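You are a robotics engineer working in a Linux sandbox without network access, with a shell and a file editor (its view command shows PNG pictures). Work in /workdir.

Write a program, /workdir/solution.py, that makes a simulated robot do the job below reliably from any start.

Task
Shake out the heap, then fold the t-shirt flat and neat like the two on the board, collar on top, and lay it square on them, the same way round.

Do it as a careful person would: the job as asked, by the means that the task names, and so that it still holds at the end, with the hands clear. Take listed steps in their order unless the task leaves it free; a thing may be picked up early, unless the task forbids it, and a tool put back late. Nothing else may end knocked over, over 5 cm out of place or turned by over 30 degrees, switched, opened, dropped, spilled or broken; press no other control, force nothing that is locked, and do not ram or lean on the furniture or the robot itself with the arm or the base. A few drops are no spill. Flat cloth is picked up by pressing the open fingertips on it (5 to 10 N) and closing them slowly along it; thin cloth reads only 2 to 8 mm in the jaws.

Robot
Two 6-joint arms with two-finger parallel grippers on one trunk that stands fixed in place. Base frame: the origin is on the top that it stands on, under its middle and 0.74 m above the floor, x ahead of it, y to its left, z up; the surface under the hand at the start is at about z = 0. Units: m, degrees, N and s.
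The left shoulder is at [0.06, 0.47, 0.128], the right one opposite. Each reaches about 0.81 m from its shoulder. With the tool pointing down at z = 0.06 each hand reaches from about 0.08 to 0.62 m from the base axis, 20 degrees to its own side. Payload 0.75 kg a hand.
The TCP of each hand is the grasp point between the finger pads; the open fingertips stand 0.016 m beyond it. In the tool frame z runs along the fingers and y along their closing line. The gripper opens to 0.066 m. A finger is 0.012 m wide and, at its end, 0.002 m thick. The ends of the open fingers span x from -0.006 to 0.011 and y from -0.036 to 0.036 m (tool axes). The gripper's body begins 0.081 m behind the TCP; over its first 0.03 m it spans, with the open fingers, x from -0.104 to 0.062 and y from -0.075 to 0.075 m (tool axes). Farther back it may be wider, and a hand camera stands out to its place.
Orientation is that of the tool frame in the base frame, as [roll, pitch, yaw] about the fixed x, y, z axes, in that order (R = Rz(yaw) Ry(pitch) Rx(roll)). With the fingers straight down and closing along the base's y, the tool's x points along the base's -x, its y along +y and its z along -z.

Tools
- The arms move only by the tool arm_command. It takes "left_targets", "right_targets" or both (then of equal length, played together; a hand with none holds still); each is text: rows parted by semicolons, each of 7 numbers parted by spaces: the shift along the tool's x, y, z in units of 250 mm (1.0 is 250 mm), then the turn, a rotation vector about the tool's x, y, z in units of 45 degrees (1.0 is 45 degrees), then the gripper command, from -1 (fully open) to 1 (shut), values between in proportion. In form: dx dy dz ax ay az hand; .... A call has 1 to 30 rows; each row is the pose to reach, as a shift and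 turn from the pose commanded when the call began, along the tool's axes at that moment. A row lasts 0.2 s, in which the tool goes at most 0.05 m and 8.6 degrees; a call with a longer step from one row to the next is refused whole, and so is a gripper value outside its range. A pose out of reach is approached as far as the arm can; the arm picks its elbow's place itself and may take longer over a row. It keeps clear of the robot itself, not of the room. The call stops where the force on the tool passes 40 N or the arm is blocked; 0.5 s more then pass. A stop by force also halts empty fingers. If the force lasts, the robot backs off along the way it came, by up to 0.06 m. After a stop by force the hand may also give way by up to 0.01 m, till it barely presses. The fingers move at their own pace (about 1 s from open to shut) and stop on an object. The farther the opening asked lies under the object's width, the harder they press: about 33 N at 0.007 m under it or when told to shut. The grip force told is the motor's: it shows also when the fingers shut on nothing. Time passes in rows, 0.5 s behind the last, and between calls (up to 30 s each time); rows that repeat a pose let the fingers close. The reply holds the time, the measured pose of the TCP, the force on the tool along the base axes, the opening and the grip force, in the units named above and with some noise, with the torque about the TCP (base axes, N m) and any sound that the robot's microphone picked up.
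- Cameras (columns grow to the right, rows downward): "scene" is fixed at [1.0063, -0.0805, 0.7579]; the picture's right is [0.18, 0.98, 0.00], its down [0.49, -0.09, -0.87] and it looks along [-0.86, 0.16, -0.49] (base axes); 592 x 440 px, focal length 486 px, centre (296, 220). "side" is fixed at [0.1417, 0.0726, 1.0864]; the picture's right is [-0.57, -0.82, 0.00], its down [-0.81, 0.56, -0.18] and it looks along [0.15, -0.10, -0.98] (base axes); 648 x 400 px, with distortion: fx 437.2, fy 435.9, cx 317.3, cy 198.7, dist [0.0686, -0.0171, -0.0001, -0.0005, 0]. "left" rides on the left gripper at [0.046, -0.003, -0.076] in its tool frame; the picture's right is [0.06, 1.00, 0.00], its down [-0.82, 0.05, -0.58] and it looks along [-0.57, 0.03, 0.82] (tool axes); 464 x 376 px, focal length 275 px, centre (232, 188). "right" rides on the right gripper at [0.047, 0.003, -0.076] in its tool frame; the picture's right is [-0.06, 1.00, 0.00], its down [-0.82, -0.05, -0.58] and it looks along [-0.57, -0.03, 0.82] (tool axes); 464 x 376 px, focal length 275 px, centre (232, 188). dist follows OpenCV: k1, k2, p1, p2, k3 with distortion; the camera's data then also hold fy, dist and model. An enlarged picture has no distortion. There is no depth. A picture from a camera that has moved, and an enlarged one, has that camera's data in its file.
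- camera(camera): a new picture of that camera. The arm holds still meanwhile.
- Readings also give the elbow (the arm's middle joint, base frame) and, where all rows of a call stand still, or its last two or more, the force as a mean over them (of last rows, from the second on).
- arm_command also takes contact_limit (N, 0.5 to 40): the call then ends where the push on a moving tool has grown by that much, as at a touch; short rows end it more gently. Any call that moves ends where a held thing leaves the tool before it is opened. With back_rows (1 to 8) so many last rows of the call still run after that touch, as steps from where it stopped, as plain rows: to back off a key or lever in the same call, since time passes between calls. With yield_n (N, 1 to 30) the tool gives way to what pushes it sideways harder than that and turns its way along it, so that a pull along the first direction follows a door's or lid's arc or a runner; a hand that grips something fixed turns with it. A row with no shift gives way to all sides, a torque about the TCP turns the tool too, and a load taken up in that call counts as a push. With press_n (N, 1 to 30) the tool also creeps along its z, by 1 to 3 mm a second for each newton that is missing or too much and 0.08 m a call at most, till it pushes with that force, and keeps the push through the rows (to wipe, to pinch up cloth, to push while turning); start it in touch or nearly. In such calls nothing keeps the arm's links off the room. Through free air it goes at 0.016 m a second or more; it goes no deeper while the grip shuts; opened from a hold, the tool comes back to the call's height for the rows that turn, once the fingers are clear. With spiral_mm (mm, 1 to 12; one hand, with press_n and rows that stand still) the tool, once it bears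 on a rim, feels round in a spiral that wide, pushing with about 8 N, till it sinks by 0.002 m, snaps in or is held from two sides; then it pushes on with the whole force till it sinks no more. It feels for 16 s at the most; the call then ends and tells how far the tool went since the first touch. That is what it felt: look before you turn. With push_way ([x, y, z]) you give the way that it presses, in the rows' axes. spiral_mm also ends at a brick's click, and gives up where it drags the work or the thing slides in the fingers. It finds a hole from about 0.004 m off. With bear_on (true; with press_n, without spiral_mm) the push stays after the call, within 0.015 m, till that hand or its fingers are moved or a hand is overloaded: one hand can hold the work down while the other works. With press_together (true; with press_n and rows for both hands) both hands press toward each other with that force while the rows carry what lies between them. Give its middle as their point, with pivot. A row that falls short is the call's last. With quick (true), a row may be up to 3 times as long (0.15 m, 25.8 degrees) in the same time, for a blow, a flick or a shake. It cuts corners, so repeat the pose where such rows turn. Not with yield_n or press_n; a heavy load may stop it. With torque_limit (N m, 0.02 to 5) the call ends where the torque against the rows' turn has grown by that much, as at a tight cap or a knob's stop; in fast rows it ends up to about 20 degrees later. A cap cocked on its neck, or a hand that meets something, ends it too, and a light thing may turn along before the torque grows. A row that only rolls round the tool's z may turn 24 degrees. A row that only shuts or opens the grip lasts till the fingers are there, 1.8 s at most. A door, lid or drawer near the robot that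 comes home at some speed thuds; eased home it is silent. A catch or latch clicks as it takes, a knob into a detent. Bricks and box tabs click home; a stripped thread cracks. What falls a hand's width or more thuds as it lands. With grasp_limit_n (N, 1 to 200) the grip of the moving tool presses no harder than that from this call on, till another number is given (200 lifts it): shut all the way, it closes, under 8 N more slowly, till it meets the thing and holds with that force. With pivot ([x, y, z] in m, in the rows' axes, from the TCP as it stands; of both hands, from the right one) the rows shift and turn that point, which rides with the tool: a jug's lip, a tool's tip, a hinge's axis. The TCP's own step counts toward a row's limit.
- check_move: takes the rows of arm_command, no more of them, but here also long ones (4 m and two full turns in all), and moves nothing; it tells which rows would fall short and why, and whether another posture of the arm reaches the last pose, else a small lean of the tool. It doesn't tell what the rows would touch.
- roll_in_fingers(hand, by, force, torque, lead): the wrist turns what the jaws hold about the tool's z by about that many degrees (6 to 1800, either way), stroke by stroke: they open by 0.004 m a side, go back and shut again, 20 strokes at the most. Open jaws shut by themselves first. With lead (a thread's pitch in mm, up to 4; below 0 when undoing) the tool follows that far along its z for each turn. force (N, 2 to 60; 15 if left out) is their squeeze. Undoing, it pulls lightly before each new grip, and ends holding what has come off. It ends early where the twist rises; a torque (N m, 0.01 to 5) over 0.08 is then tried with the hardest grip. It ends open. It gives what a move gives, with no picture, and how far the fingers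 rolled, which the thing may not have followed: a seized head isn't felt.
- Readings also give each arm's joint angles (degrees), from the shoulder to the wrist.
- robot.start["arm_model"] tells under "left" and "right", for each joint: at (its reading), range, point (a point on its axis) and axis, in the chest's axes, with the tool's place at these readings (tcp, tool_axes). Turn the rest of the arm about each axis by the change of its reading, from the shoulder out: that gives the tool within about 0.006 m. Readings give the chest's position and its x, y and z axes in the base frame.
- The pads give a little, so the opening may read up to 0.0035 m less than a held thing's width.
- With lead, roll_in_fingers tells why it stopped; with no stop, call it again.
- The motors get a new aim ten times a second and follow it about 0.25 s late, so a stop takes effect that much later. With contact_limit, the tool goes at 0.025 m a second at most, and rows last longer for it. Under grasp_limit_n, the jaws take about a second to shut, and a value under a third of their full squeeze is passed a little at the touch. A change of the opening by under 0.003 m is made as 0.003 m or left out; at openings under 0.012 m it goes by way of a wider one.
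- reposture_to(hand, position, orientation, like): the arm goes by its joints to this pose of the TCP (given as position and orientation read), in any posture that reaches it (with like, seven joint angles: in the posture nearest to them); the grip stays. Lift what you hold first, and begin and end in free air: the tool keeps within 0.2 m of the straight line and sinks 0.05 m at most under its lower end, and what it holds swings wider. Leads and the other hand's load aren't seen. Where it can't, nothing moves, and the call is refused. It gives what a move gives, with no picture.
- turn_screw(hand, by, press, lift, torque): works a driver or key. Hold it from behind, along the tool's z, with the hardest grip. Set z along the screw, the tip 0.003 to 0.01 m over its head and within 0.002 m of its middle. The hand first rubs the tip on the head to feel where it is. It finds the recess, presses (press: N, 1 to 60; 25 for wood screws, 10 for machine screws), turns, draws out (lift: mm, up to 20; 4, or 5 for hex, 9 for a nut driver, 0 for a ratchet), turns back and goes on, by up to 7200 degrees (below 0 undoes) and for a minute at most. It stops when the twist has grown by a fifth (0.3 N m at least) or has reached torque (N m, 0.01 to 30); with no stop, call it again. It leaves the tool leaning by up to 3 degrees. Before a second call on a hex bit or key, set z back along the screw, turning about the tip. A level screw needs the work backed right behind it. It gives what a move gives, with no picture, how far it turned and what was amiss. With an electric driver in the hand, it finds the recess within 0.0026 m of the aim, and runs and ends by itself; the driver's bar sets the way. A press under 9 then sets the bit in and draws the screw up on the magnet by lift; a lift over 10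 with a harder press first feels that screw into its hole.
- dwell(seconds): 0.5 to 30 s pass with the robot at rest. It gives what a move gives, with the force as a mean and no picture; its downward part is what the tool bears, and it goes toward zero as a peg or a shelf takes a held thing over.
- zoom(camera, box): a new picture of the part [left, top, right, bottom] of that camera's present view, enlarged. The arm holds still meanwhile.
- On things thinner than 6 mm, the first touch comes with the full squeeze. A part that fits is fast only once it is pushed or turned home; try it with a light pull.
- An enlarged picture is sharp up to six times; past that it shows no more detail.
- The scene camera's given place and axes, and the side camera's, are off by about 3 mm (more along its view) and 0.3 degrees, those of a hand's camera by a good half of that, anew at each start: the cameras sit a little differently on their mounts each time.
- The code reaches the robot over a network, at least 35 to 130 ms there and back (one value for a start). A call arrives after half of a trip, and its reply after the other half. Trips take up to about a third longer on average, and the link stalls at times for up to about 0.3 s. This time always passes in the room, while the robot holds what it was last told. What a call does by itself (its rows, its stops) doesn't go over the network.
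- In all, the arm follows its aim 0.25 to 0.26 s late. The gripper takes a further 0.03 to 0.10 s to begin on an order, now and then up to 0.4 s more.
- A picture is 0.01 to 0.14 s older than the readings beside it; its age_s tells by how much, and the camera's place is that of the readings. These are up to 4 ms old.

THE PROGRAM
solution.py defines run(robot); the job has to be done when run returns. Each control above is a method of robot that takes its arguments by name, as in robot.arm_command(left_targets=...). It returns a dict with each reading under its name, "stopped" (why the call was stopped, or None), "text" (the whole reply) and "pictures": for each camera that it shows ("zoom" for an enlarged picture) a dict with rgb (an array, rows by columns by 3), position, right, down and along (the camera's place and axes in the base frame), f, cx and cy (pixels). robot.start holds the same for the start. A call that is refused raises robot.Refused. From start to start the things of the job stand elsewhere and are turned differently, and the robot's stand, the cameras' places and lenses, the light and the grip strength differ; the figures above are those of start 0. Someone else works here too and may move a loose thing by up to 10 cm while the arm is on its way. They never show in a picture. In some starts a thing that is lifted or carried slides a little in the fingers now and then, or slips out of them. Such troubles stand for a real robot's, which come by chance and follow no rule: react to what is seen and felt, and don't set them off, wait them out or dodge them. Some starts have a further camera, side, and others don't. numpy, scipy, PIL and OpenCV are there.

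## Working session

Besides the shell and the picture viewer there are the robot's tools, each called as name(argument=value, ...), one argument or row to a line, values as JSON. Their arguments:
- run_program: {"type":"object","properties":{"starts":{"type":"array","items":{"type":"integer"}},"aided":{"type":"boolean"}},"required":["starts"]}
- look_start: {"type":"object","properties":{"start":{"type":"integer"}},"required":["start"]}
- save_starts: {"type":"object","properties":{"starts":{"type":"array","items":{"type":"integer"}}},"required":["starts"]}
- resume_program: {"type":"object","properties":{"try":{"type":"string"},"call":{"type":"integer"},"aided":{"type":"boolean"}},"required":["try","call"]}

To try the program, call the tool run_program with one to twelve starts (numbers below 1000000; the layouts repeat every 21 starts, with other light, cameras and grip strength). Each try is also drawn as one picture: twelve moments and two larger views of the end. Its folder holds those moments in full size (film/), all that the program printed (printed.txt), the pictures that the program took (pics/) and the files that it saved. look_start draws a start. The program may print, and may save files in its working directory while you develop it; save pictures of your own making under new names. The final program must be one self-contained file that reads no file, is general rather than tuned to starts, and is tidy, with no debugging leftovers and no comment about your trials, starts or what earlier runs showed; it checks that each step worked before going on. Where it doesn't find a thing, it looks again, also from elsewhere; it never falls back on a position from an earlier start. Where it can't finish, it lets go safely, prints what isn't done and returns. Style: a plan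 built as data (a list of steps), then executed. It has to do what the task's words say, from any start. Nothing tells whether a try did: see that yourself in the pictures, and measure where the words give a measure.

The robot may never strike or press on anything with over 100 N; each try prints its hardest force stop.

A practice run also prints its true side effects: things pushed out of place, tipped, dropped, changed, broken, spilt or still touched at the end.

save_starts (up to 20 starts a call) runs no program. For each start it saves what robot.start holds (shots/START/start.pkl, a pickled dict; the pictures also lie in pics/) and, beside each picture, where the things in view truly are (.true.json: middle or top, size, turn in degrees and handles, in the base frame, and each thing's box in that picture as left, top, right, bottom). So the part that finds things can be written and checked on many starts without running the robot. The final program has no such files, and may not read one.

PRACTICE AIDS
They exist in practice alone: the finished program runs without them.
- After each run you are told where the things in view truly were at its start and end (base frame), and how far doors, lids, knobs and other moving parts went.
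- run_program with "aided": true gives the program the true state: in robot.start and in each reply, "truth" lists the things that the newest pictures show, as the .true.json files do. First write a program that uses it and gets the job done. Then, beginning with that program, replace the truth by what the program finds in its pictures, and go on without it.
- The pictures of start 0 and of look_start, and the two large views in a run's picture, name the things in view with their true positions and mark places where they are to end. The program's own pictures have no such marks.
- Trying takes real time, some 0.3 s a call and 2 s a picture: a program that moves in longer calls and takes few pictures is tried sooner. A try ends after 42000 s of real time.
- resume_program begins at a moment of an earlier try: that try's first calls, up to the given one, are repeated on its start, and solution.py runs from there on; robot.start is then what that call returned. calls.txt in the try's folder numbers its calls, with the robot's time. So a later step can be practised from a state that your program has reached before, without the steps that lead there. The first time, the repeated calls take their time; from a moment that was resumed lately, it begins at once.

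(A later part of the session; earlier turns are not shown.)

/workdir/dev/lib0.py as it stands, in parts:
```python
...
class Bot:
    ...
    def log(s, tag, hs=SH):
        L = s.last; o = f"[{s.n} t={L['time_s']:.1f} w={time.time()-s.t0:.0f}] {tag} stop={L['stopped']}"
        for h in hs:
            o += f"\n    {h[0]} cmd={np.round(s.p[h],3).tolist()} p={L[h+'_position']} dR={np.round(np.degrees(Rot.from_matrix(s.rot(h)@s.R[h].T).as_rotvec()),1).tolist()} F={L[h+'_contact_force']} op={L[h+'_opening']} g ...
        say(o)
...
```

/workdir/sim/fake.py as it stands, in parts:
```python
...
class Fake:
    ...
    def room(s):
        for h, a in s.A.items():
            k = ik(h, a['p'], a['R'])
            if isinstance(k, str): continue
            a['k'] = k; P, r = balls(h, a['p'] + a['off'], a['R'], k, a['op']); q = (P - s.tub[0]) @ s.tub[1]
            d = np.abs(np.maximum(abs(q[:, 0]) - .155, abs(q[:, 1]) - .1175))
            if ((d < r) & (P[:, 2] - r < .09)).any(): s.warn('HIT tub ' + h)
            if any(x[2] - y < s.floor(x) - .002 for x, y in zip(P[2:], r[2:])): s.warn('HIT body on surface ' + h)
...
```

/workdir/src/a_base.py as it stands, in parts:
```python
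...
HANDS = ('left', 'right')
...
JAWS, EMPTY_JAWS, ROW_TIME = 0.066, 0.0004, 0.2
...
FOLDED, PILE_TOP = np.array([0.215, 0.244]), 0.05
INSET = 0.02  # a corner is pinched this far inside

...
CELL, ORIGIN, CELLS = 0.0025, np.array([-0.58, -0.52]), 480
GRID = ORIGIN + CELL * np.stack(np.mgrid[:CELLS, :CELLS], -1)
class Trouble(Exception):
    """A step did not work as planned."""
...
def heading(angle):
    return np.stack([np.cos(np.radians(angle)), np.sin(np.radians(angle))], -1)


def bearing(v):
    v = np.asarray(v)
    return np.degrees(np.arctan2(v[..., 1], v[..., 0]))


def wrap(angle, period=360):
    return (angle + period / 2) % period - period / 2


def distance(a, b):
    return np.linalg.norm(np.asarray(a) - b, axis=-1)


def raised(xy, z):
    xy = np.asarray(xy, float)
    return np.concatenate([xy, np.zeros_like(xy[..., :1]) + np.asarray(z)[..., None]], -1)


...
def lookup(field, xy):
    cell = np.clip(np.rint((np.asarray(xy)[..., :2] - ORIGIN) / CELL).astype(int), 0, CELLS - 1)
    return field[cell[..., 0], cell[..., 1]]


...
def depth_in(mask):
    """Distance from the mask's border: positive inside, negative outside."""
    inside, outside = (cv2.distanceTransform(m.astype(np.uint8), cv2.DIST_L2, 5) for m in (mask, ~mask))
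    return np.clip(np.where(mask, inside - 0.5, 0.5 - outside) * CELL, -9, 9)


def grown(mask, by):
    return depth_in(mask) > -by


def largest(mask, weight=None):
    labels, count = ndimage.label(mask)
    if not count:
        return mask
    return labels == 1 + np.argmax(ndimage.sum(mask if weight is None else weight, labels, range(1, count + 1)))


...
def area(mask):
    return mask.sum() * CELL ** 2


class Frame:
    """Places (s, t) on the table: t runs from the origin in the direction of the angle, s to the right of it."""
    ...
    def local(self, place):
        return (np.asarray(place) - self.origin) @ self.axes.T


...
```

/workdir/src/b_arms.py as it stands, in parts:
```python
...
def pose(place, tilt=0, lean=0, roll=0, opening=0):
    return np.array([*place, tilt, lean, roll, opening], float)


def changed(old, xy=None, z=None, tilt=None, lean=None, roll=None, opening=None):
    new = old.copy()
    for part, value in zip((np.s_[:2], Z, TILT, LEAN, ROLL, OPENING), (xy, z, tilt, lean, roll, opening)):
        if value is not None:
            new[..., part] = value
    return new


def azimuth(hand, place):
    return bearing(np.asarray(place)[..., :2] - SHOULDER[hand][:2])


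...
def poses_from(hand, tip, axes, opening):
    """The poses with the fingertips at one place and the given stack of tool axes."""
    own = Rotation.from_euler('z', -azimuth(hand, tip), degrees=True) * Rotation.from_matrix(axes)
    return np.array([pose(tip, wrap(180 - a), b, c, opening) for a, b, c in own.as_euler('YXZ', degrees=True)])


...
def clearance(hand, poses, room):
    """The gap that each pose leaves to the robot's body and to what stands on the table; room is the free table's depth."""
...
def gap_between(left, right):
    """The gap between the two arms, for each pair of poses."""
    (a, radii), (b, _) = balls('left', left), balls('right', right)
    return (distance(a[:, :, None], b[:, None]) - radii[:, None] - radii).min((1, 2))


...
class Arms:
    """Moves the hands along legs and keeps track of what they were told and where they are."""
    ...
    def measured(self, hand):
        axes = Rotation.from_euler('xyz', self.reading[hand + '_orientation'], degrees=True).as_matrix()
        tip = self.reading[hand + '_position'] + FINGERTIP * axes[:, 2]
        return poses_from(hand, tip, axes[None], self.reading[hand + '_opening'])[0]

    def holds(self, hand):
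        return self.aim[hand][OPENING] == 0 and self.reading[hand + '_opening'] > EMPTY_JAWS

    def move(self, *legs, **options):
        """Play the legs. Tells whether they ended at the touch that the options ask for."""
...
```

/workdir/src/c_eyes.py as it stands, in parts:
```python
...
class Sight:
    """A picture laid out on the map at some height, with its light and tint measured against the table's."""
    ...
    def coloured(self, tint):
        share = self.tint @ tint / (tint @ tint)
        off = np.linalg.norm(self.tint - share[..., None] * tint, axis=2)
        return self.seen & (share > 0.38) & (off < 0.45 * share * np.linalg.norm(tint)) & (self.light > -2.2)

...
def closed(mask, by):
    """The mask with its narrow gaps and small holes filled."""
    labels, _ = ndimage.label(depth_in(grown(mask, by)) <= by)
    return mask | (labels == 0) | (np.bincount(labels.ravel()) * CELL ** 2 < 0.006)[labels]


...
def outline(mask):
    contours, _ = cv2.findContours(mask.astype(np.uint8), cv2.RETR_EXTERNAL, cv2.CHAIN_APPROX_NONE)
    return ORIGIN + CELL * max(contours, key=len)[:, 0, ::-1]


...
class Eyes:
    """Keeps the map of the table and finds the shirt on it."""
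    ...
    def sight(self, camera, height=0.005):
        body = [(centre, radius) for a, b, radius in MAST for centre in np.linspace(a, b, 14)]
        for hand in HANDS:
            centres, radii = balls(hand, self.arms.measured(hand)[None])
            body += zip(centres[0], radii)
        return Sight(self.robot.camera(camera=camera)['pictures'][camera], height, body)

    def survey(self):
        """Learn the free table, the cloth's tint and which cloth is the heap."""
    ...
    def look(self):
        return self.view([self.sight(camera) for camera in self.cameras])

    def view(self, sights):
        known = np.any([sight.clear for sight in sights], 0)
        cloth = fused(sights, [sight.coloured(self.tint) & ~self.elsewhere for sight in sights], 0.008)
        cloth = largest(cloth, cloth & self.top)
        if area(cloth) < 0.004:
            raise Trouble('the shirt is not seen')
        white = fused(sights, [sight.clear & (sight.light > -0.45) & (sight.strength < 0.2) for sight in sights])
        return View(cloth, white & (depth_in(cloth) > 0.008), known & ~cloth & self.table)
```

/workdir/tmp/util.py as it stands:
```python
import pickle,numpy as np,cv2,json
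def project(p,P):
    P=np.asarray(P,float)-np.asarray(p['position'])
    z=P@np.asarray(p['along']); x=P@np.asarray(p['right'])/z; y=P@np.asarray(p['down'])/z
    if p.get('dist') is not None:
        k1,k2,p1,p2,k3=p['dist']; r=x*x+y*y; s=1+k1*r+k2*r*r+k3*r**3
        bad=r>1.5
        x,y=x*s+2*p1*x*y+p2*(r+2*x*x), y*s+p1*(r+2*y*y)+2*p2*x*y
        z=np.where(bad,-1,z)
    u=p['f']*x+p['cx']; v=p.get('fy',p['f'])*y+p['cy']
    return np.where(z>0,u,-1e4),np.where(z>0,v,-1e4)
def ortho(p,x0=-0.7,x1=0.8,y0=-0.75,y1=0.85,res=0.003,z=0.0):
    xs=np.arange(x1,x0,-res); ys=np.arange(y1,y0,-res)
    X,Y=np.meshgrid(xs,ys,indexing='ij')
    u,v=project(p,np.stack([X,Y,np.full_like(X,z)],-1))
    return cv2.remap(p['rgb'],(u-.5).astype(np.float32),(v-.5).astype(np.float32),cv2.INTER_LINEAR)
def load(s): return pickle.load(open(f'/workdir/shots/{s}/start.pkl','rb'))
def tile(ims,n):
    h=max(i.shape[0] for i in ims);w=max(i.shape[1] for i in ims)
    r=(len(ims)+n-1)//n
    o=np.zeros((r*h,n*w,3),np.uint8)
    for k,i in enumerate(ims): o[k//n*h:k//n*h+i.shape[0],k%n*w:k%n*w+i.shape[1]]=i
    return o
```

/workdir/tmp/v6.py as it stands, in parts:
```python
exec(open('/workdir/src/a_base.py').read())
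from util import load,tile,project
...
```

View /workdir/tmp/o.png

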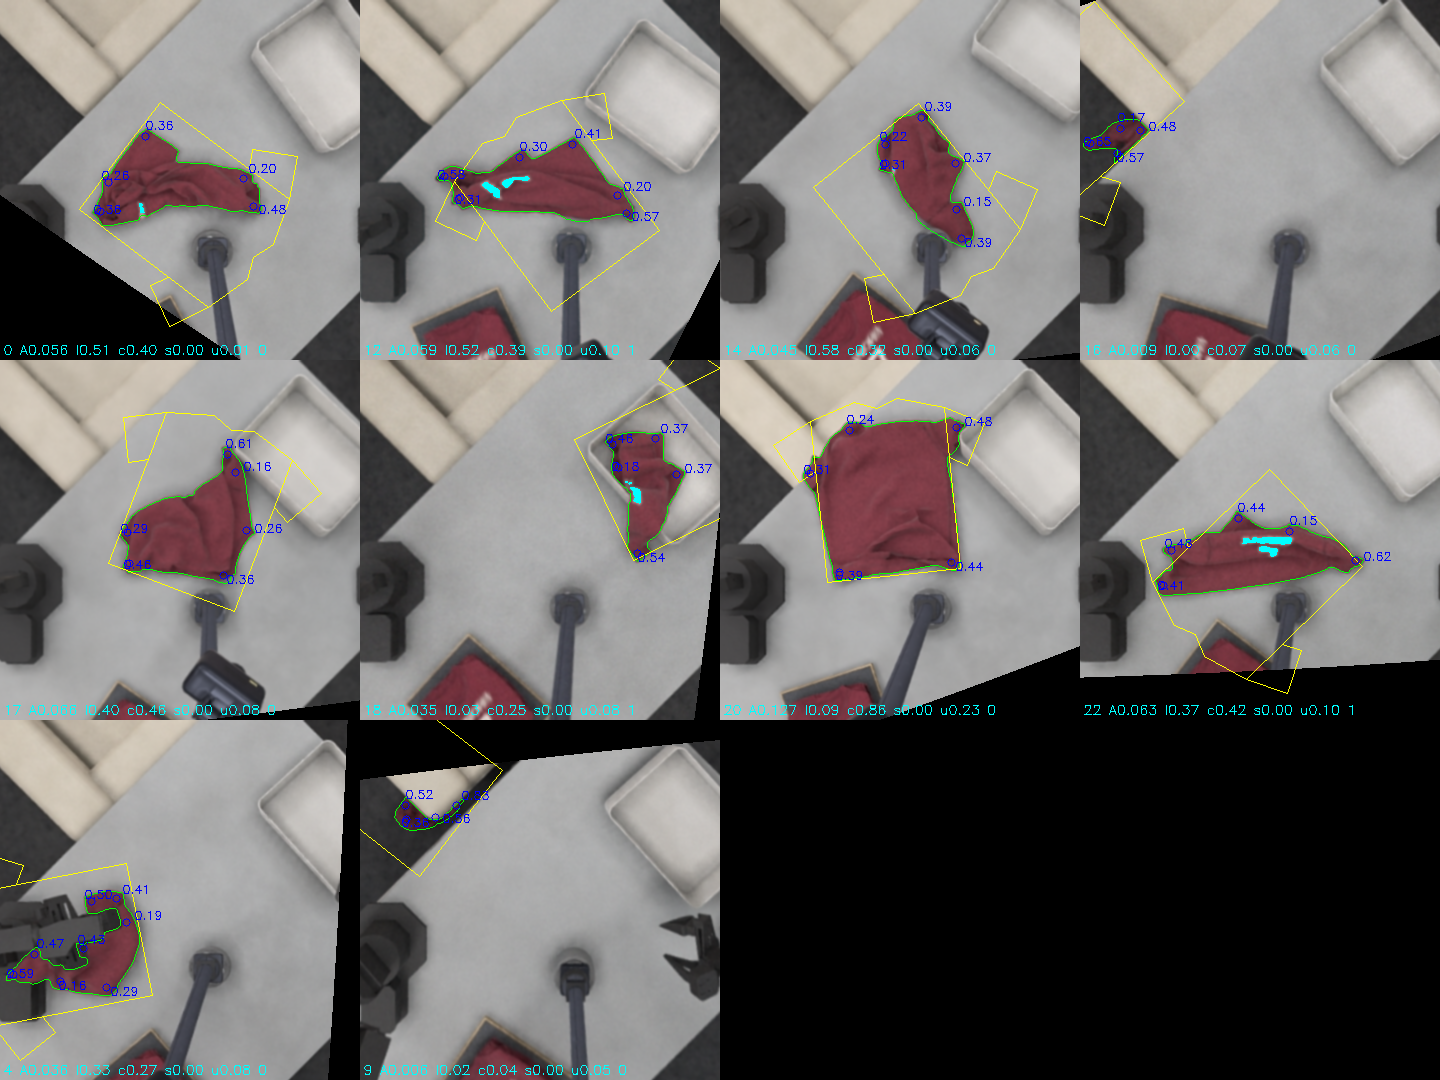

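```bash
cd /workdir; cat > src/e_hands.py <<'EOF'
PARK = {'left': pose((0.31, 0.52, 0.28), opening=JAWS), 'right': pose((0.27, -0.48, 0.28), opening=JAWS)}


class Hands:
    """Pinches, carries and lets go of cloth, in poses that keep clear of the robot and the room."""

    def __init__(self, arms, eyes):
        self.arms, self.eyes = arms, eyes
        self.access = {hand: self.access_map(hand) for hand in HANDS}

    def access_map(self, hand):
        """How deep each place lies in the part of the table where the hand can pinch."""
        places = raised(GRID[3::6, 3::6].reshape(-1, 2), 0.005)
        good = np.zeros(len(places), bool)
        for tilt, roll in ((0, 0), (0, 90), (20, 0), (40, 0)):
            good |= clearance(hand, np.hstack([places, np.tile((tilt, 0, roll, 0), (len(places), 1))]), self.eyes.room) > 0
        return depth_in(np.kron(good.reshape(CELLS // 6, -1), np.ones((6, 6))) > 0)

    def cheapest(self, options):
        """Of each hand's poses with their costs, the cheapest with room to spare, and the cost."""
        short = {}
        for hand, (poses, costs) in options.items():
            gap = clearance(hand, poses, self.eyes.room)
            costs = costs + 60 * np.maximum(0.025 - gap, 0) + 1000 * ((gap < 0) | (abs(poses[:, ROLL]) > 150))
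            best = np.argsort(costs)[:24]
            short[hand] = poses[best], costs[best]
        picks = np.array(list(itertools.product(*(range(len(costs)) for _, costs in short.values()))))
        poses = {hand: short[hand][0][picks[:, i]] for i, hand in enumerate(short)}
        total = sum(short[hand][1][picks[:, i]] for i, hand in enumerate(short))
        if len(short) == 2:
            gap = gap_between(poses['left'], poses['right'])
            total = total + 60 * np.maximum(0.04 - gap, 0) + 1000 * (gap < 0.012)
        if total.min() >= 1000:
            raise Trouble('there is no room for the hands')
        return {hand: poses[hand][total.argmin()] for hand in poses}, total.min()

    def pinches(self, targets, leeway=90, surface=0.0):
        """Poses that pinch at each hand's (place, way of closing), and their cost. A hand that holds stays as it is."""
        options = {hand: (self.arms.aim[hand][None], np.zeros(1)) for hand in HANDS if hand not in targets and self.arms.holds(hand)}
        for hand, (place, way) in targets.items():
            turn, lean, flip = np.array(list(itertools.product(range(-leeway, leeway + 1, 15), range(-45, 46, 9), (0, 180)))).T
            closing = raised(heading(bearing(way) + turn + flip), 0)
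            fingers = Rotation.from_rotvec(closing * lean[:, None], degrees=True).apply((0, 0, -1))
            poses = poses_from(hand, raised(place, surface + 0.004), np.stack([np.cross(closing, fingers), closing, fingers], -1), PINCH)
            options[hand] = poses, abs(turn) / 35 + abs(lean) / 25 + abs(poses[:, ROLL]) / 120
        poses, cost = self.cheapest(options)
        return {hand: poses[hand] for hand in targets}, cost

    def pinch(self, poses, view=None, force=7):
        """Press the open fingertips on the cloth and shut them. With a view, make sure first that the cloth still lies so."""
        def lifted(height):
            return {hand: changed(p, z=p[Z] + height) for hand, p in poses.items()}

        self.arms.move(leg(lifted(0.15), 0.7, swing=True), leg(lifted(0.035), 0.4))
        if view is not None and self.eyes.has_moved(view):
            raise Trouble('the shirt was moved')
        down = {hand: changed(p, xy=2 * p[:2] - self.arms.measured(hand)[:2], z=p[Z] - 0.004) for hand, p in poses.items()}
        shut = {hand: changed(p, opening=0) for hand, p in down.items()}
        self.arms.move(leg(down, 0.1), leg(down, rows=2), leg(shut), press_n=force)
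        self.check(poses)

    def check(self, hands):
        if not all(self.arms.holds(hand) for hand in hands):
            raise Trouble('a hand holds no cloth')

    def route(self, stops, start=None, turn=0):
        """Legs through stops of (each hand's place, speed). The jaws turn with the line between the hands, or by turn."""
        last, legs = dict(start or self.arms.aim), []
        for places, speed in stops:
            if len(places) == 2:
                turn = wrap(bearing(np.subtract(places['left'], places['right'])) - bearing(last['left'] - last['right']))
            options = {}
            for hand, place in places.items():
                roll = last[hand][ROLL] + wrap(azimuth(hand, place) - azimuth(hand, last[hand])) - turn
                tilt, twist = np.array(list(itertools.product(range(-10, 121, 10), (0, -20, 20, -45, 45, -80, 80, -120, 120)))).T
                poses = changed(np.tile(pose(place), (len(tilt), 1)), tilt=tilt, roll=roll + twist)
                options[hand] = poses, abs(twist) / 30 + abs(tilt - last[hand][TILT]) / 70 + abs(tilt - 110 * place[2]) / 45
            poses, _ = self.cheapest(options)
            legs.append(leg(poses, speed))
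            last.update(poses)
        return legs

    def carry(self, stops, turn=0):
        self.arms.move(*self.route(stops, turn=turn))
        self.check(stops[0][0])

    def shake(self, hands, times):
        up = {hand: self.arms.aim[hand] for hand in hands}
        down = {hand: changed(p, z=p[Z] - 0.125) for hand, p in up.items()}
        self.arms.move(*[leg(down, 0.7), leg(up, 0.7)] * times, leg(up))
        self.check(hands)

    def let_go(self, hands=HANDS, park=True):
        """Open the jaws, rise, and go out of the cameras' way."""
        here = {hand: changed(self.arms.aim[hand], opening=max(self.arms.aim[hand][OPENING], PINCH)) for hand in hands}
        legs = [leg(here)] if any(self.arms.aim[hand][OPENING] == 0 for hand in hands) else []
        legs.append(leg({hand: changed(p, z=max(p[Z], min(p[Z] + 0.05, 0.1))) for hand, p in here.items()}, 0.2))
        legs.append(leg({hand: changed(p, z=max(p[Z], 0.17)) for hand, p in here.items()}, 0.5))
        if park:
            legs.append(leg({hand: PARK[hand] for hand in hands}, 0.7, swing=True))
        self.arms.move(*legs)


EOF
python3 - <<'EOF'
s=open('/workdir/src/a_base.py').read()
s=s.replace("INSET = 0.02  # a corner is pinched this far inside","INSET, PINCH = 0.02, 0.036  # a corner is pinched this far inside, from this opening")
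open('/workdir/src/a_base.py','w').write(s)
s=open('/workdir/src/c_eyes.py').read()
s=s.replace('''    def view(self, sights):''','''    def has_moved(self, view):
        """Whether there is cloth well outside the view's."""
        return area(self.look().cloth & view.bare & ~grown(view.cloth, 0.015)) > 0.002

    def view(self, sights):''')
open('/workdir/src/c_eyes.py','w').write(s)
EOF
cat >> src/d_shape.py <<'EOF'
class Glimpse:
    """The pile as the hand camera shows it: the rays to its outline and the places of its print."""

    def __init__(self, sight, tint, fingertips, near):
        self.eye, self.pivot = sight.eye, fingertips
        red = sight.coloured(tint) & (distance(GRID, near) < 0.3)
        self.cloth = largest(closed(red, 0.012), red)
        if area(self.cloth) < 0.008:
            raise Trouble('the pile is not seen')
        self.middle = GRID[self.cloth].mean(0)
        self.marks = GRID[(depth_in(self.cloth) > 0.008) & (sight.light > -0.45) & (sight.strength < 0.2)]
        edge = outline(self.cloth)[::2]
        edge = edge[~lookup(grown(~sight.seen | ((sight.light < -1.05) & (sight.strength < 0.25)), 0.006), edge)]
        self.rays = raised(edge, sight.height) - sight.eye

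    def places(self, tilt, height):
        """Where the rays meet a level, once the hand is turned by its unknown tilt."""
        turn = Rotation.from_rotvec(tilt)
        eye, rays = self.pivot + turn.apply(self.eye - self.pivot), turn.apply(self.rays)
        return eye[:2] + rays[:, :2] * ((height - eye[2]) / rays[:, 2:])


def fit_pile(glimpses):
    """The pile's frame and size and the hand's tilt, from glimpses at different heights and places."""
    def misses(values):
        frame = Frame(values[:2], values[2])
        levels = [np.vstack([glimpse.places(values[5:], height) for glimpse in glimpses]) for height in (0.018, PILE_TOP - 0.01)]
        off = np.min([(abs(frame.local(level)) - values[3:5] / 2).max(1) for level in levels], 0)
        return np.r_[off, (values[3:5] - FOLDED) * 0.5, values[5:] * 0.1]

    first = glimpses[0]
    middle, _, angle = cv2.minAreaRect(first.places(np.zeros(3), PILE_TOP).astype(np.float32))
    if len(first.marks) < 20:
        raise Trouble('the way round of the pile is not seen')
    away = bearing(middle - first.marks.mean(0))
    guess = [*middle, away + wrap(angle - away, 90), *FOLDED, 0, 0, 0]
    fit = optimize.least_squares(misses, guess, loss='soft_l1', f_scale=0.002, x_scale=[1, 1, 300, 1, 1, 3, 3, 3])
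    if np.median(abs(fit.fun)) > 0.005 or abs(fit.x[3:5] - FOLDED).max() > 0.03:
        raise Trouble('the pile is not made out')
    return Frame(fit.x[:2], fit.x[2]), fit.x[3:5], fit.x[5:]


EOF
cat > tmp/v11.py <<'EOF'
import sys,glob,os,time,json,ast,pickle
for f in ('a_base','b_arms','c_eyes','d_shape'): exec(open(f'/workdir/src/{f}.py').read())
from util import load,tile,ortho
class R:
    def __init__(s,S): s.start=S; s.now=S
    def camera(s,camera): return s.now
for s in (0,1,4,9,12,18,20):
    T=[ast.literal_eval(l.strip()[6:]) for l in open(f'/workdir/runs/006_start{s}/log.txt') if 'folded junior' in l]; t=[t for t in T if t['centre'][2]>.03][0]
    S=load(s); r=R(S); A=Arms(r); e=Eyes(r,A); e.survey(); G=[]
    for tag,p,rd in pickle.load(open(f'/workdir/runs/005_start{s}/rec.pkl','rb')):
        if tag=='pile': A.reading=rd; G.append(Glimpse(Sight(p,.045,[]),e.tint,A.measured('left')[:3],t['centre'][:2]))
    t0=time.time(); F=Frame(t['centre'][:2],t['yaw']+90)
    for g in (G,G[:1],G[1:2],G[1:]):
        f,size,tilt=fit_pile(g); print(s,len(g),np.round(F.local(f.origin)*1000),round(f.angle-F.angle,1),size.round(3),np.degrees(tilt).round(1),[len(x.rays) for x in g],round(time.time()-t0,2))
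EOF
cd tmp; OPENBLAS_NUM_THREADS=1 python3 v11.py
```

```text
0 3 [ 2. 11.] 5.9 [0.196 0.22 ] [4.2 2.6 0.7] [104, 103, 105] 0.02
0 1 [  9. -41.] 6.8 [0.213 0.254] [0.4 7.7 0. ] [104] 0.03
0 1 [  1. -49.] 6.9 [0.214 0.259] [ 0.7 12.   0.1] [103] 0.04
0 2 [-1. 10.] 8.6 [0.19  0.221] [5.2 4.1 2.8] [103, 105] 0.05
1 3 [ 1. 23.] 4.7 [0.201 0.23 ] [-0.3  2.   3.4] [114, 113, 77] 0.02
1 1 [ -9. -15.] 1.7 [0.213 0.246] [-4.   5.5 -0. ] [114] 0.02
1 1 [-24.  -5.] 1.3 [0.204 0.241] [-1.3  8.8 -0.1] [113] 0.04
1 2 [-5. 22.] 0.7 [0.193 0.232] [0.4 1.9 0.3] [113, 77] 0.05
4 3 [-7. -8.] -3.1 [0.205 0.223] [-0.5 -3.5  1.1] [86, 97, 25] 0.01
4 1 [-26. -33.] -3.6 [0.212 0.24 ] [-0.1  0.2 -0. ] [86] 0.03
4 1 [-28. -49.] -1.7 [0.22  0.246] [-1.8  2.7 -0. ] [97] 0.04
4 2 [ 15. -17.] 7.9 [0.21 0.23] [-0.1 -1.7 10.6] [97, 25] 0.05
9 3 [9. 8.] 3.9 [0.208 0.233] [-0.9  2.8  2.7] [106, 126, 98] 0.02
9 1 [  1. -17.] 0.9 [0.214 0.243] [-4.   4.3 -0. ] [106] 0.04
9 1 [ -5. -23.] 1.2 [0.218 0.251] [-4.5  7.1 -0. ] [126] 0.04
9 2 [9. 9.] 2.0 [0.208 0.234] [-1.1  2.4  1.6] [126, 98] 0.05
12 3 [ 1. -6.] -2.3 [0.201 0.22 ] [3.5 0.6 0. ] [91, 130, 93] 0.02
12 1 [  4. -23.] -1.9 [0.21  0.223] [1.8 2.2 0. ] [91] 0.03
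12 1 [ -4. -33.] -2.1 [0.203 0.235] [2.4 5.8 0. ] [130] 0.04
12 2 [-0. -5.] -3.7 [0.199 0.221] [ 3.8  0.5 -0.9] [130, 93] 0.05
18 3 [5. 3.] 1.4 [0.204 0.23 ] [0.  1.6 1.3] [93, 117, 54] 0.01
18 1 [ -7. -35.] 0.4 [0.212 0.243] [-3.1  6.2 -0. ] [93] 0.02
18 1 [-0. -9.] -0.4 [0.204 0.233] [-1.3  4.2 -0. ] [117] 0.03
18 2 [ 3. -1.] 1.1 [0.205 0.23 ] [-0.6  2.8  1.2] [117, 54] 0.04
20 3 [  0. -11.] -2.4 [0.2   0.222] [ 2.  -2.4 -0.3] [97, 114, 88] 0.01
20 1 [ -2. -32.] -1.5 [0.209 0.227] [ 1.7  0.2 -0. ] [97] 0.02
20 1 [  2. -22.] -2.1 [0.195 0.228] [ 1.9 -0.2  0. ] [114] 0.03
20 2 [  3. -15.] -1.1 [0.199 0.224] [ 1.9 -1.4  1. ] [114, 88] 0.04
```

```bash
cd /workdir && wc -l src/* sim/*.py dev/*.py
```

```text
   136 src/a_base.py
   182 src/b_arms.py
   137 src/c_eyes.py
   146 src/d_shape.py
   103 src/e_hands.py
   353 sim/cloth.py
   266 sim/fake.py
   174 sim/jit.py
    18 sim/mkheap.py
    26 sim/t1.py
     7 sim/t2.py
    30 sim/t3.py
    28 dev/dry.py
    18 dev/e1.py
    27 dev/e2.py
    82 dev/e3.py
    50 dev/e4.py
   157 dev/lib0.py
  1940 total
```

```bash
cd /workdir && cat src/a_base.py src/b_arms.py
```

```text
"""Shake out a heaped T-shirt, fold it and lay it on the pile of folded ones.

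Lengths are in metres and angles in degrees, in the robot's base frame. A place on the shirt
is given as (s, t) from its middle: t runs toward the collar, s to the right of that, seen from above.
"""
import itertools

import cv2
import numpy as np
from scipy import ndimage, optimize
from scipy.spatial.transform import Rotation

# The robot.
HANDS = ('left', 'right')
SHOULDER = {'left': np.array([0.06, 0.47, 0.128]), 'right': np.array([0.06, -0.47, 0.128])}
UPPER_ARM, FOREARM, HAND, FINGERTIP = 0.3058, 0.3, 0.2, 0.016
JAWS, EMPTY_JAWS, ROW_TIME = 0.066, 0.0004, 0.2
CLUTTER = 0.095  # nothing on the table stands higher
MAST = [((0, 0, 0), (0, 0, 0.05), 0.05), ((0, 0, 0.08), (-0.16, 0, 0.58), 0.025), ((-0.135, -0.04, 0.67), (-0.135, 0, 0.67), 0.075)]
HAND_BALLS = np.array([(0, -0.018, -0.01, 0.012), (0, 0.018, -0.01, 0.012), (0, -0.035, -0.056, 0.02), (0, 0.035, -0.056, 0.02),
                       (0, -0.05, -0.115, 0.028), (0, 0.05, -0.115, 0.028), (-0.077, 0, -0.115, 0.03), (0.04, 0, -0.11, 0.024),
                       (0, 0, -0.165, 0.04), (0, 0, -0.216, 0.035)])

# The shirt: half of its body, one sleeve, and the folded ones on the pile.
SIDE, HEM, COLLAR = 0.168, -0.22, 0.22
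BODY = np.array([(0, HEM), (SIDE, HEM), (SIDE, 0.185), (0.054, COLLAR), (0, 0.2)])
SLEEVE = np.array([(SIDE, 0.06), (0.212, 0.035), (0.265, 0.135), (SIDE, 0.185)])
ARMHOLE = np.array([0.15, 0.125])
FOLDED, PILE_TOP = np.array([0.215, 0.244]), 0.05
INSET, PINCH = 0.02, 0.036  # a corner is pinched this far inside, from this opening

# The map of the table: rows run along x, columns along y.
CELL, ORIGIN, CELLS = 0.0025, np.array([-0.58, -0.52]), 480
GRID = ORIGIN + CELL * np.stack(np.mgrid[:CELLS, :CELLS], -1)


class Trouble(Exception):
    """A step did not work as planned."""


def unit(v):
    return np.asarray(v, float) / (np.linalg.norm(v, axis=-1, keepdims=True) + 1e-12)


def heading(angle):
    return np.stack([np.cos(np.radians(angle)), np.sin(np.radians(angle))], -1)


def bearing(v):
    v = np.asarray(v)
    return np.degrees(np.arctan2(v[..., 1], v[..., 0]))


def wrap(angle, period=360):
    return (angle + period / 2) % period - period / 2


def distance(a, b):
    return np.linalg.norm(np.asarray(a) - b, axis=-1)


def raised(xy, z):
    xy = np.asarray(xy, float)
    return np.concatenate([xy, np.zeros_like(xy[..., :1]) + np.asarray(z)[..., None]], -1)


def from_segment(points, a, b):
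    a, along = np.asarray(a, float), np.subtract(b, a)
    share = np.clip((points - a) @ along / (along @ along + 1e-12), 0, 1)
    return distance(points, a + share[..., None] * along)


def lookup(field, xy):
    cell = np.clip(np.rint((np.asarray(xy)[..., :2] - ORIGIN) / CELL).astype(int), 0, CELLS - 1)
    return field[cell[..., 0], cell[..., 1]]


def painted(polygon):
    cells = np.rint((np.asarray(polygon)[:, ::-1] - ORIGIN[::-1]) / CELL * 16).astype(np.int32)
    return cv2.fillPoly(np.zeros((CELLS, CELLS), np.uint8), [cells], 1, shift=4) > 0


def depth_in(mask):
    """Distance from the mask's border: positive inside, negative outside."""
    inside, outside = (cv2.distanceTransform(m.astype(np.uint8), cv2.DIST_L2, 5) for m in (mask, ~mask))
    return np.clip(np.where(mask, inside - 0.5, 0.5 - outside) * CELL, -9, 9)


def grown(mask, by):
    return depth_in(mask) > -by


def largest(mask, weight=None):
    labels, count = ndimage.label(mask)
    if not count:
        return mask
    return labels == 1 + np.argmax(ndimage.sum(mask if weight is None else weight, labels, range(1, count + 1)))


def hull(mask):
    return painted(cv2.convexHull(GRID[mask].astype(np.float32))[:, 0]) if mask.any() else mask


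def area(mask):
    return mask.sum() * CELL ** 2


class Frame:
    """Places (s, t) on the table: t runs from the origin in the direction of the angle, s to the right of it."""

    def __init__(self, origin, angle):
        self.origin, self.angle = np.array(origin, float), angle
        self.axes = heading(np.array([angle - 90, angle]))

    def place(self, local):
        return self.origin + np.asarray(local) @ self.axes

    def local(self, place):
        return (np.asarray(place) - self.origin) @ self.axes.T


def lattice(half_s, half_t, step):
    s, t = (np.linspace(-half, half, 2 * int(round(half / step)) + 1) for half in (half_s, half_t))
    return np.stack(np.meshgrid(s, t), -1).reshape(-1, 2)


def best_frame(rate, middle, angles, reach, step):
    """The best of the frames near a place, and its rating. rate is given a map from local places to rows of places."""
    origins, best = middle + lattice(reach, reach, step), (-np.inf, None)
    for angle in angles:
        ratings = rate(lambda local: origins[:, None] + Frame((0, 0), angle).place(np.reshape(local, (-1, 2))))
        if ratings.max() > best[0]:
            best = ratings.max(), Frame(origins[ratings.argmax()], angle)
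    return best[1], best[0]


# Poses. A pose is the place of the fingertips, three angles and the opening of the jaws. The tilt leans
# the fingers away from their shoulder, the lean sideways, and the roll turns the hand about them.
X, Y, Z, TILT, LEAN, ROLL, OPENING = range(7)


def pose(place, tilt=0, lean=0, roll=0, opening=0):
    return np.array([*place, tilt, lean, roll, opening], float)


def changed(old, xy=None, z=None, tilt=None, lean=None, roll=None, opening=None):
    new = old.copy()
    for part, value in zip((np.s_[:2], Z, TILT, LEAN, ROLL, OPENING), (xy, z, tilt, lean, roll, opening)):
        if value is not None:
            new[..., part] = value
    return new


def azimuth(hand, place):
    return bearing(np.asarray(place)[..., :2] - SHOULDER[hand][:2])


def tool_axes(hand, poses):
    angles = np.column_stack([azimuth(hand, poses), 180 - poses[:, TILT], poses[:, LEAN]])
    roll = Rotation.from_euler('z', poses[:, ROLL, None], degrees=True)
    return (Rotation.from_euler('ZYX', angles, degrees=True) * roll).as_matrix()


def poses_from(hand, tip, axes, opening):
    """The poses with the fingertips at one place and the given stack of tool axes."""
    own = Rotation.from_euler('z', -azimuth(hand, tip), degrees=True) * Rotation.from_matrix(axes)
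    return np.array([pose(tip, wrap(180 - a), b, c, opening) for a, b, c in own.as_euler('YXZ', degrees=True)])


def skeleton(hand, poses):
    """Tool axes, wrist and elbow for each pose, and whether the joints allow it."""
    axes = tool_axes(hand, poses)
    wrist = poses[:, :3] - (HAND + FINGERTIP) * axes[:, :, 2]
    arm = wrist - SHOULDER[hand]
    span = np.linalg.norm(arm, axis=1)
    out = np.linalg.norm(arm[:, :2], axis=1)
    upper = np.arctan2(out, arm[:, 2]) - np.arccos(np.clip((UPPER_ARM ** 2 + span ** 2 - FOREARM ** 2) / (2 * UPPER_ARM * span), -1, 1))
    elbow = SHOULDER[hand] + UPPER_ARM * raised(unit(arm[:, :2]) * np.sin(upper)[:, None], np.cos(upper))
    bend = np.degrees(np.arccos(np.clip((unit(wrist - elbow) * axes[:, :, 2]).sum(1), -1, 1)))
    ahead = (arm[:, :2] * heading(azimuth(hand, poses))).sum(1)
    allowed = (span < 0.59) & (span > 0.13) & (ahead > 0.08) & (abs(np.degrees(upper) + 5) < 82) & (bend < 121)
    return axes, wrist, elbow, allowed & ((bend > 18) | (abs(poses[:, LEAN]) < 3))


def within_reach(hand, poses):
    """The poses, each with the nearest tilt that the joints allow."""
    poses = np.array(poses, float).reshape(-1, 7)
    hard = np.flatnonzero(~skeleton(hand, poses)[3])
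    if len(hard):
        shifts = np.array(sorted(range(-70, 121), key=abs))
        trials = np.repeat(poses[hard], len(shifts), 0)
        trials[:, TILT] += np.tile(shifts, len(hard))
        poses[hard, TILT] += shifts[skeleton(hand, trials)[3].reshape(len(hard), -1).argmax(1)]
    return poses


def balls(hand, poses):
    """The hand and its arm as balls: their centres for each pose, and their radii."""
    axes, wrist, elbow, _ = skeleton(hand, poses)
    centres = poses[:, None, :3] + np.einsum('nij,kj->nki', axes, HAND_BALLS[:, :3])
    links = [a + (b - a) * share for a, b in ((wrist, elbow), (elbow, SHOULDER[hand])) for share in np.arange(1, 7) / 6]
    return np.concatenate([centres, np.stack(links, 1)], 1), np.r_[HAND_BALLS[:, 3], [0.033] * len(links)]


def clearance(hand, poses, room):
    """The gap that each pose leaves to the robot's body and to what stands on the table; room is the free table's depth."""
    centres, radii = balls(hand, poses)
    gaps = [from_segment(centres, a, b) - radii - radius for a, b, radius in MAST]
    centres, radii = centres[:, :len(HAND_BALLS)], HAND_BALLS[:, 3]
    for shoulder in SHOULDER.values():
        gaps.append(from_segment(centres, shoulder * [1, 1, -1], shoulder) - radii - 0.075)
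        gaps.append(np.maximum(distance(centres[..., :2], shoulder[:2]) - 0.115, centres[..., 2] - 0.035) - radii)
    gaps.append(np.maximum(lookup(room, centres), centres[..., 2] - CLUTTER) - radii)
    gaps.append((centres[..., 2] - radii)[:, 2:])
    return np.where(skeleton(hand, poses)[3], np.concatenate(gaps, 1).min(1), -1)


def gap_between(left, right):
    """The gap between the two arms, for each pair of poses."""
    (a, radii), (b, _) = balls('left', left), balls('right', right)
    return (distance(a[:, :, None], b[:, None]) - radii[:, None] - radii).min((1, 2))


def leg(poses, speed=0.25, swing=False, rows=1):
    """A stretch of a move: a pose for each moving hand, reached on a line or swinging round its shoulder."""
    return dict(poses=poses, speed=speed, swing=swing, rows=rows)


def between(hand, start, end, shares, swing):
    poses = changed(start + (end - start) * shares[:, None], opening=end[OPENING])
    if swing:
        centre = SHOULDER[hand][:2]
        angles = np.interp(shares, (0, 1), (azimuth(hand, start), azimuth(hand, end)))
        radii = np.interp(shares, (0, 1), (distance(start[:2], centre), distance(end[:2], centre)))
        poses[:, :2] = centre + heading(angles) * radii[:, None]
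    return within_reach(hand, poses)


def path(start, legs):
    """The poses of each hand, row by row, from the start poses on."""
    rows = {hand: start[hand][None] for hand in HANDS}
    for stretch in legs:
        ends = {hand: stretch['poses'].get(hand, rows[hand][-1]) for hand in HANDS}
        shares = np.linspace(0, 1, 25)
        step, turn = min(stretch['speed'] * ROW_TIME, 0.14), np.clip(stretch['speed'] * 40, 7.5, 22)
        effort = np.full(len(shares) - 1, 1e-6)
        for hand in stretch['poses']:
            fine = between(hand, rows[hand][-1], ends[hand], shares, stretch['swing'])
            turns = Rotation.from_matrix(tool_axes(hand, fine))
            effort = np.maximum(effort, distance(fine[1:, :3], fine[:-1, :3]) / step)
            effort = np.maximum(effort, np.degrees((turns[1:] * turns[:-1].inv()).magnitude()) / turn)
        effort = np.r_[0, effort.cumsum()]
        count = max(stretch['rows'], int(np.ceil(effort[-1] - 0.02)))
        shares = np.interp(np.arange(1, count + 1) / count, effort / effort[-1], shares)
        for hand in HANDS:
            new = between(hand, rows[hand][-1], ends[hand], shares, stretch['swing']) if hand in stretch['poses'] else [ends[hand]] * count
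            rows[hand] = np.vstack([rows[hand], new])
    return rows


class Arms:
    """Moves the hands along legs and keeps track of what they were told and where they are."""

    def __init__(self, robot):
        self.robot, self.reading = robot, robot.start
        self.aim = {hand: self.measured(hand) for hand in HANDS}
        for hand in HANDS:
            self.aim[hand][OPENING] = JAWS if self.aim[hand][OPENING] > 0.02 else 0

    def measured(self, hand):
        axes = Rotation.from_euler('xyz', self.reading[hand + '_orientation'], degrees=True).as_matrix()
        tip = self.reading[hand + '_position'] + FINGERTIP * axes[:, 2]
        return poses_from(hand, tip, axes[None], self.reading[hand + '_opening'])[0]

    def holds(self, hand):
        return self.aim[hand][OPENING] == 0 and self.reading[hand + '_opening'] > EMPTY_JAWS

    def move(self, *legs, **options):
        """Play the legs. Tells whether they ended at the touch that the options ask for."""
        rows = path(self.aim, legs)
        hands = [hand for hand in HANDS if any(hand in stretch['poses'] for stretch in legs)]
        turns = {hand: Rotation.from_matrix(tool_axes(hand, rows[hand])) for hand in hands}
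        first, total = 0, len(rows['left']) - 1
        while first < total:
            last = min(first + 30, total)
            while any((turns[hand][first:last + 1] * turns[hand][first].inv()).magnitude().max() > 2.9 for hand in hands):
                last -= 1
            if self.send({hand: rows[hand][first:last + 1] for hand in hands}, options):
                return True
            first = last
        return False

    def send(self, rows, options):
        targets, quick = {}, False
        for hand, poses in rows.items():
            axes = tool_axes(hand, poses)
            shifts = (poses[:, :3] - FINGERTIP * axes[:, :, 2] - poses[0, :3] + FINGERTIP * axes[0, :, 2]) @ axes[0]
            turns = Rotation.from_matrix(axes[0].T @ axes)
            quick |= distance(shifts[1:], shifts[:-1]).max() > 0.0495 or (turns[1:] * turns[:-1].inv()).magnitude().max() > 0.148
            table = np.column_stack([shifts / 0.25, turns.as_rotvec() * 4 / np.pi, 1 - 2 * poses[:, OPENING] / JAWS])[1:]
            targets[hand + '_targets'] = '; '.join(' '.join(f'{value:.5f}' for value in row) for row in table)
        try:
            self.reading = self.robot.arm_command(**targets, **options, **({'quick': True} if quick else {}))
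        except self.robot.Refused as refusal:
            raise Trouble(f'a move was refused: {refusal}')
        stopped = self.reading['stopped']
        short = any(distance(self.measured(hand)[:3], poses[-1, :3]) > 0.045 for hand, poses in rows.items())
        for hand, poses in rows.items():
            self.aim[hand] = poses[-1].copy()
            if stopped or short or 'press_n' in options:
                self.aim[hand][:OPENING] = self.measured(hand)[:OPENING]
        if stopped and 'contact_limit' in options:
            return True
        if stopped or (short and 'press_n' not in options):
            raise Trouble(f'a move was stopped: {stopped}' if stopped else 'a move fell short')
        return False
```

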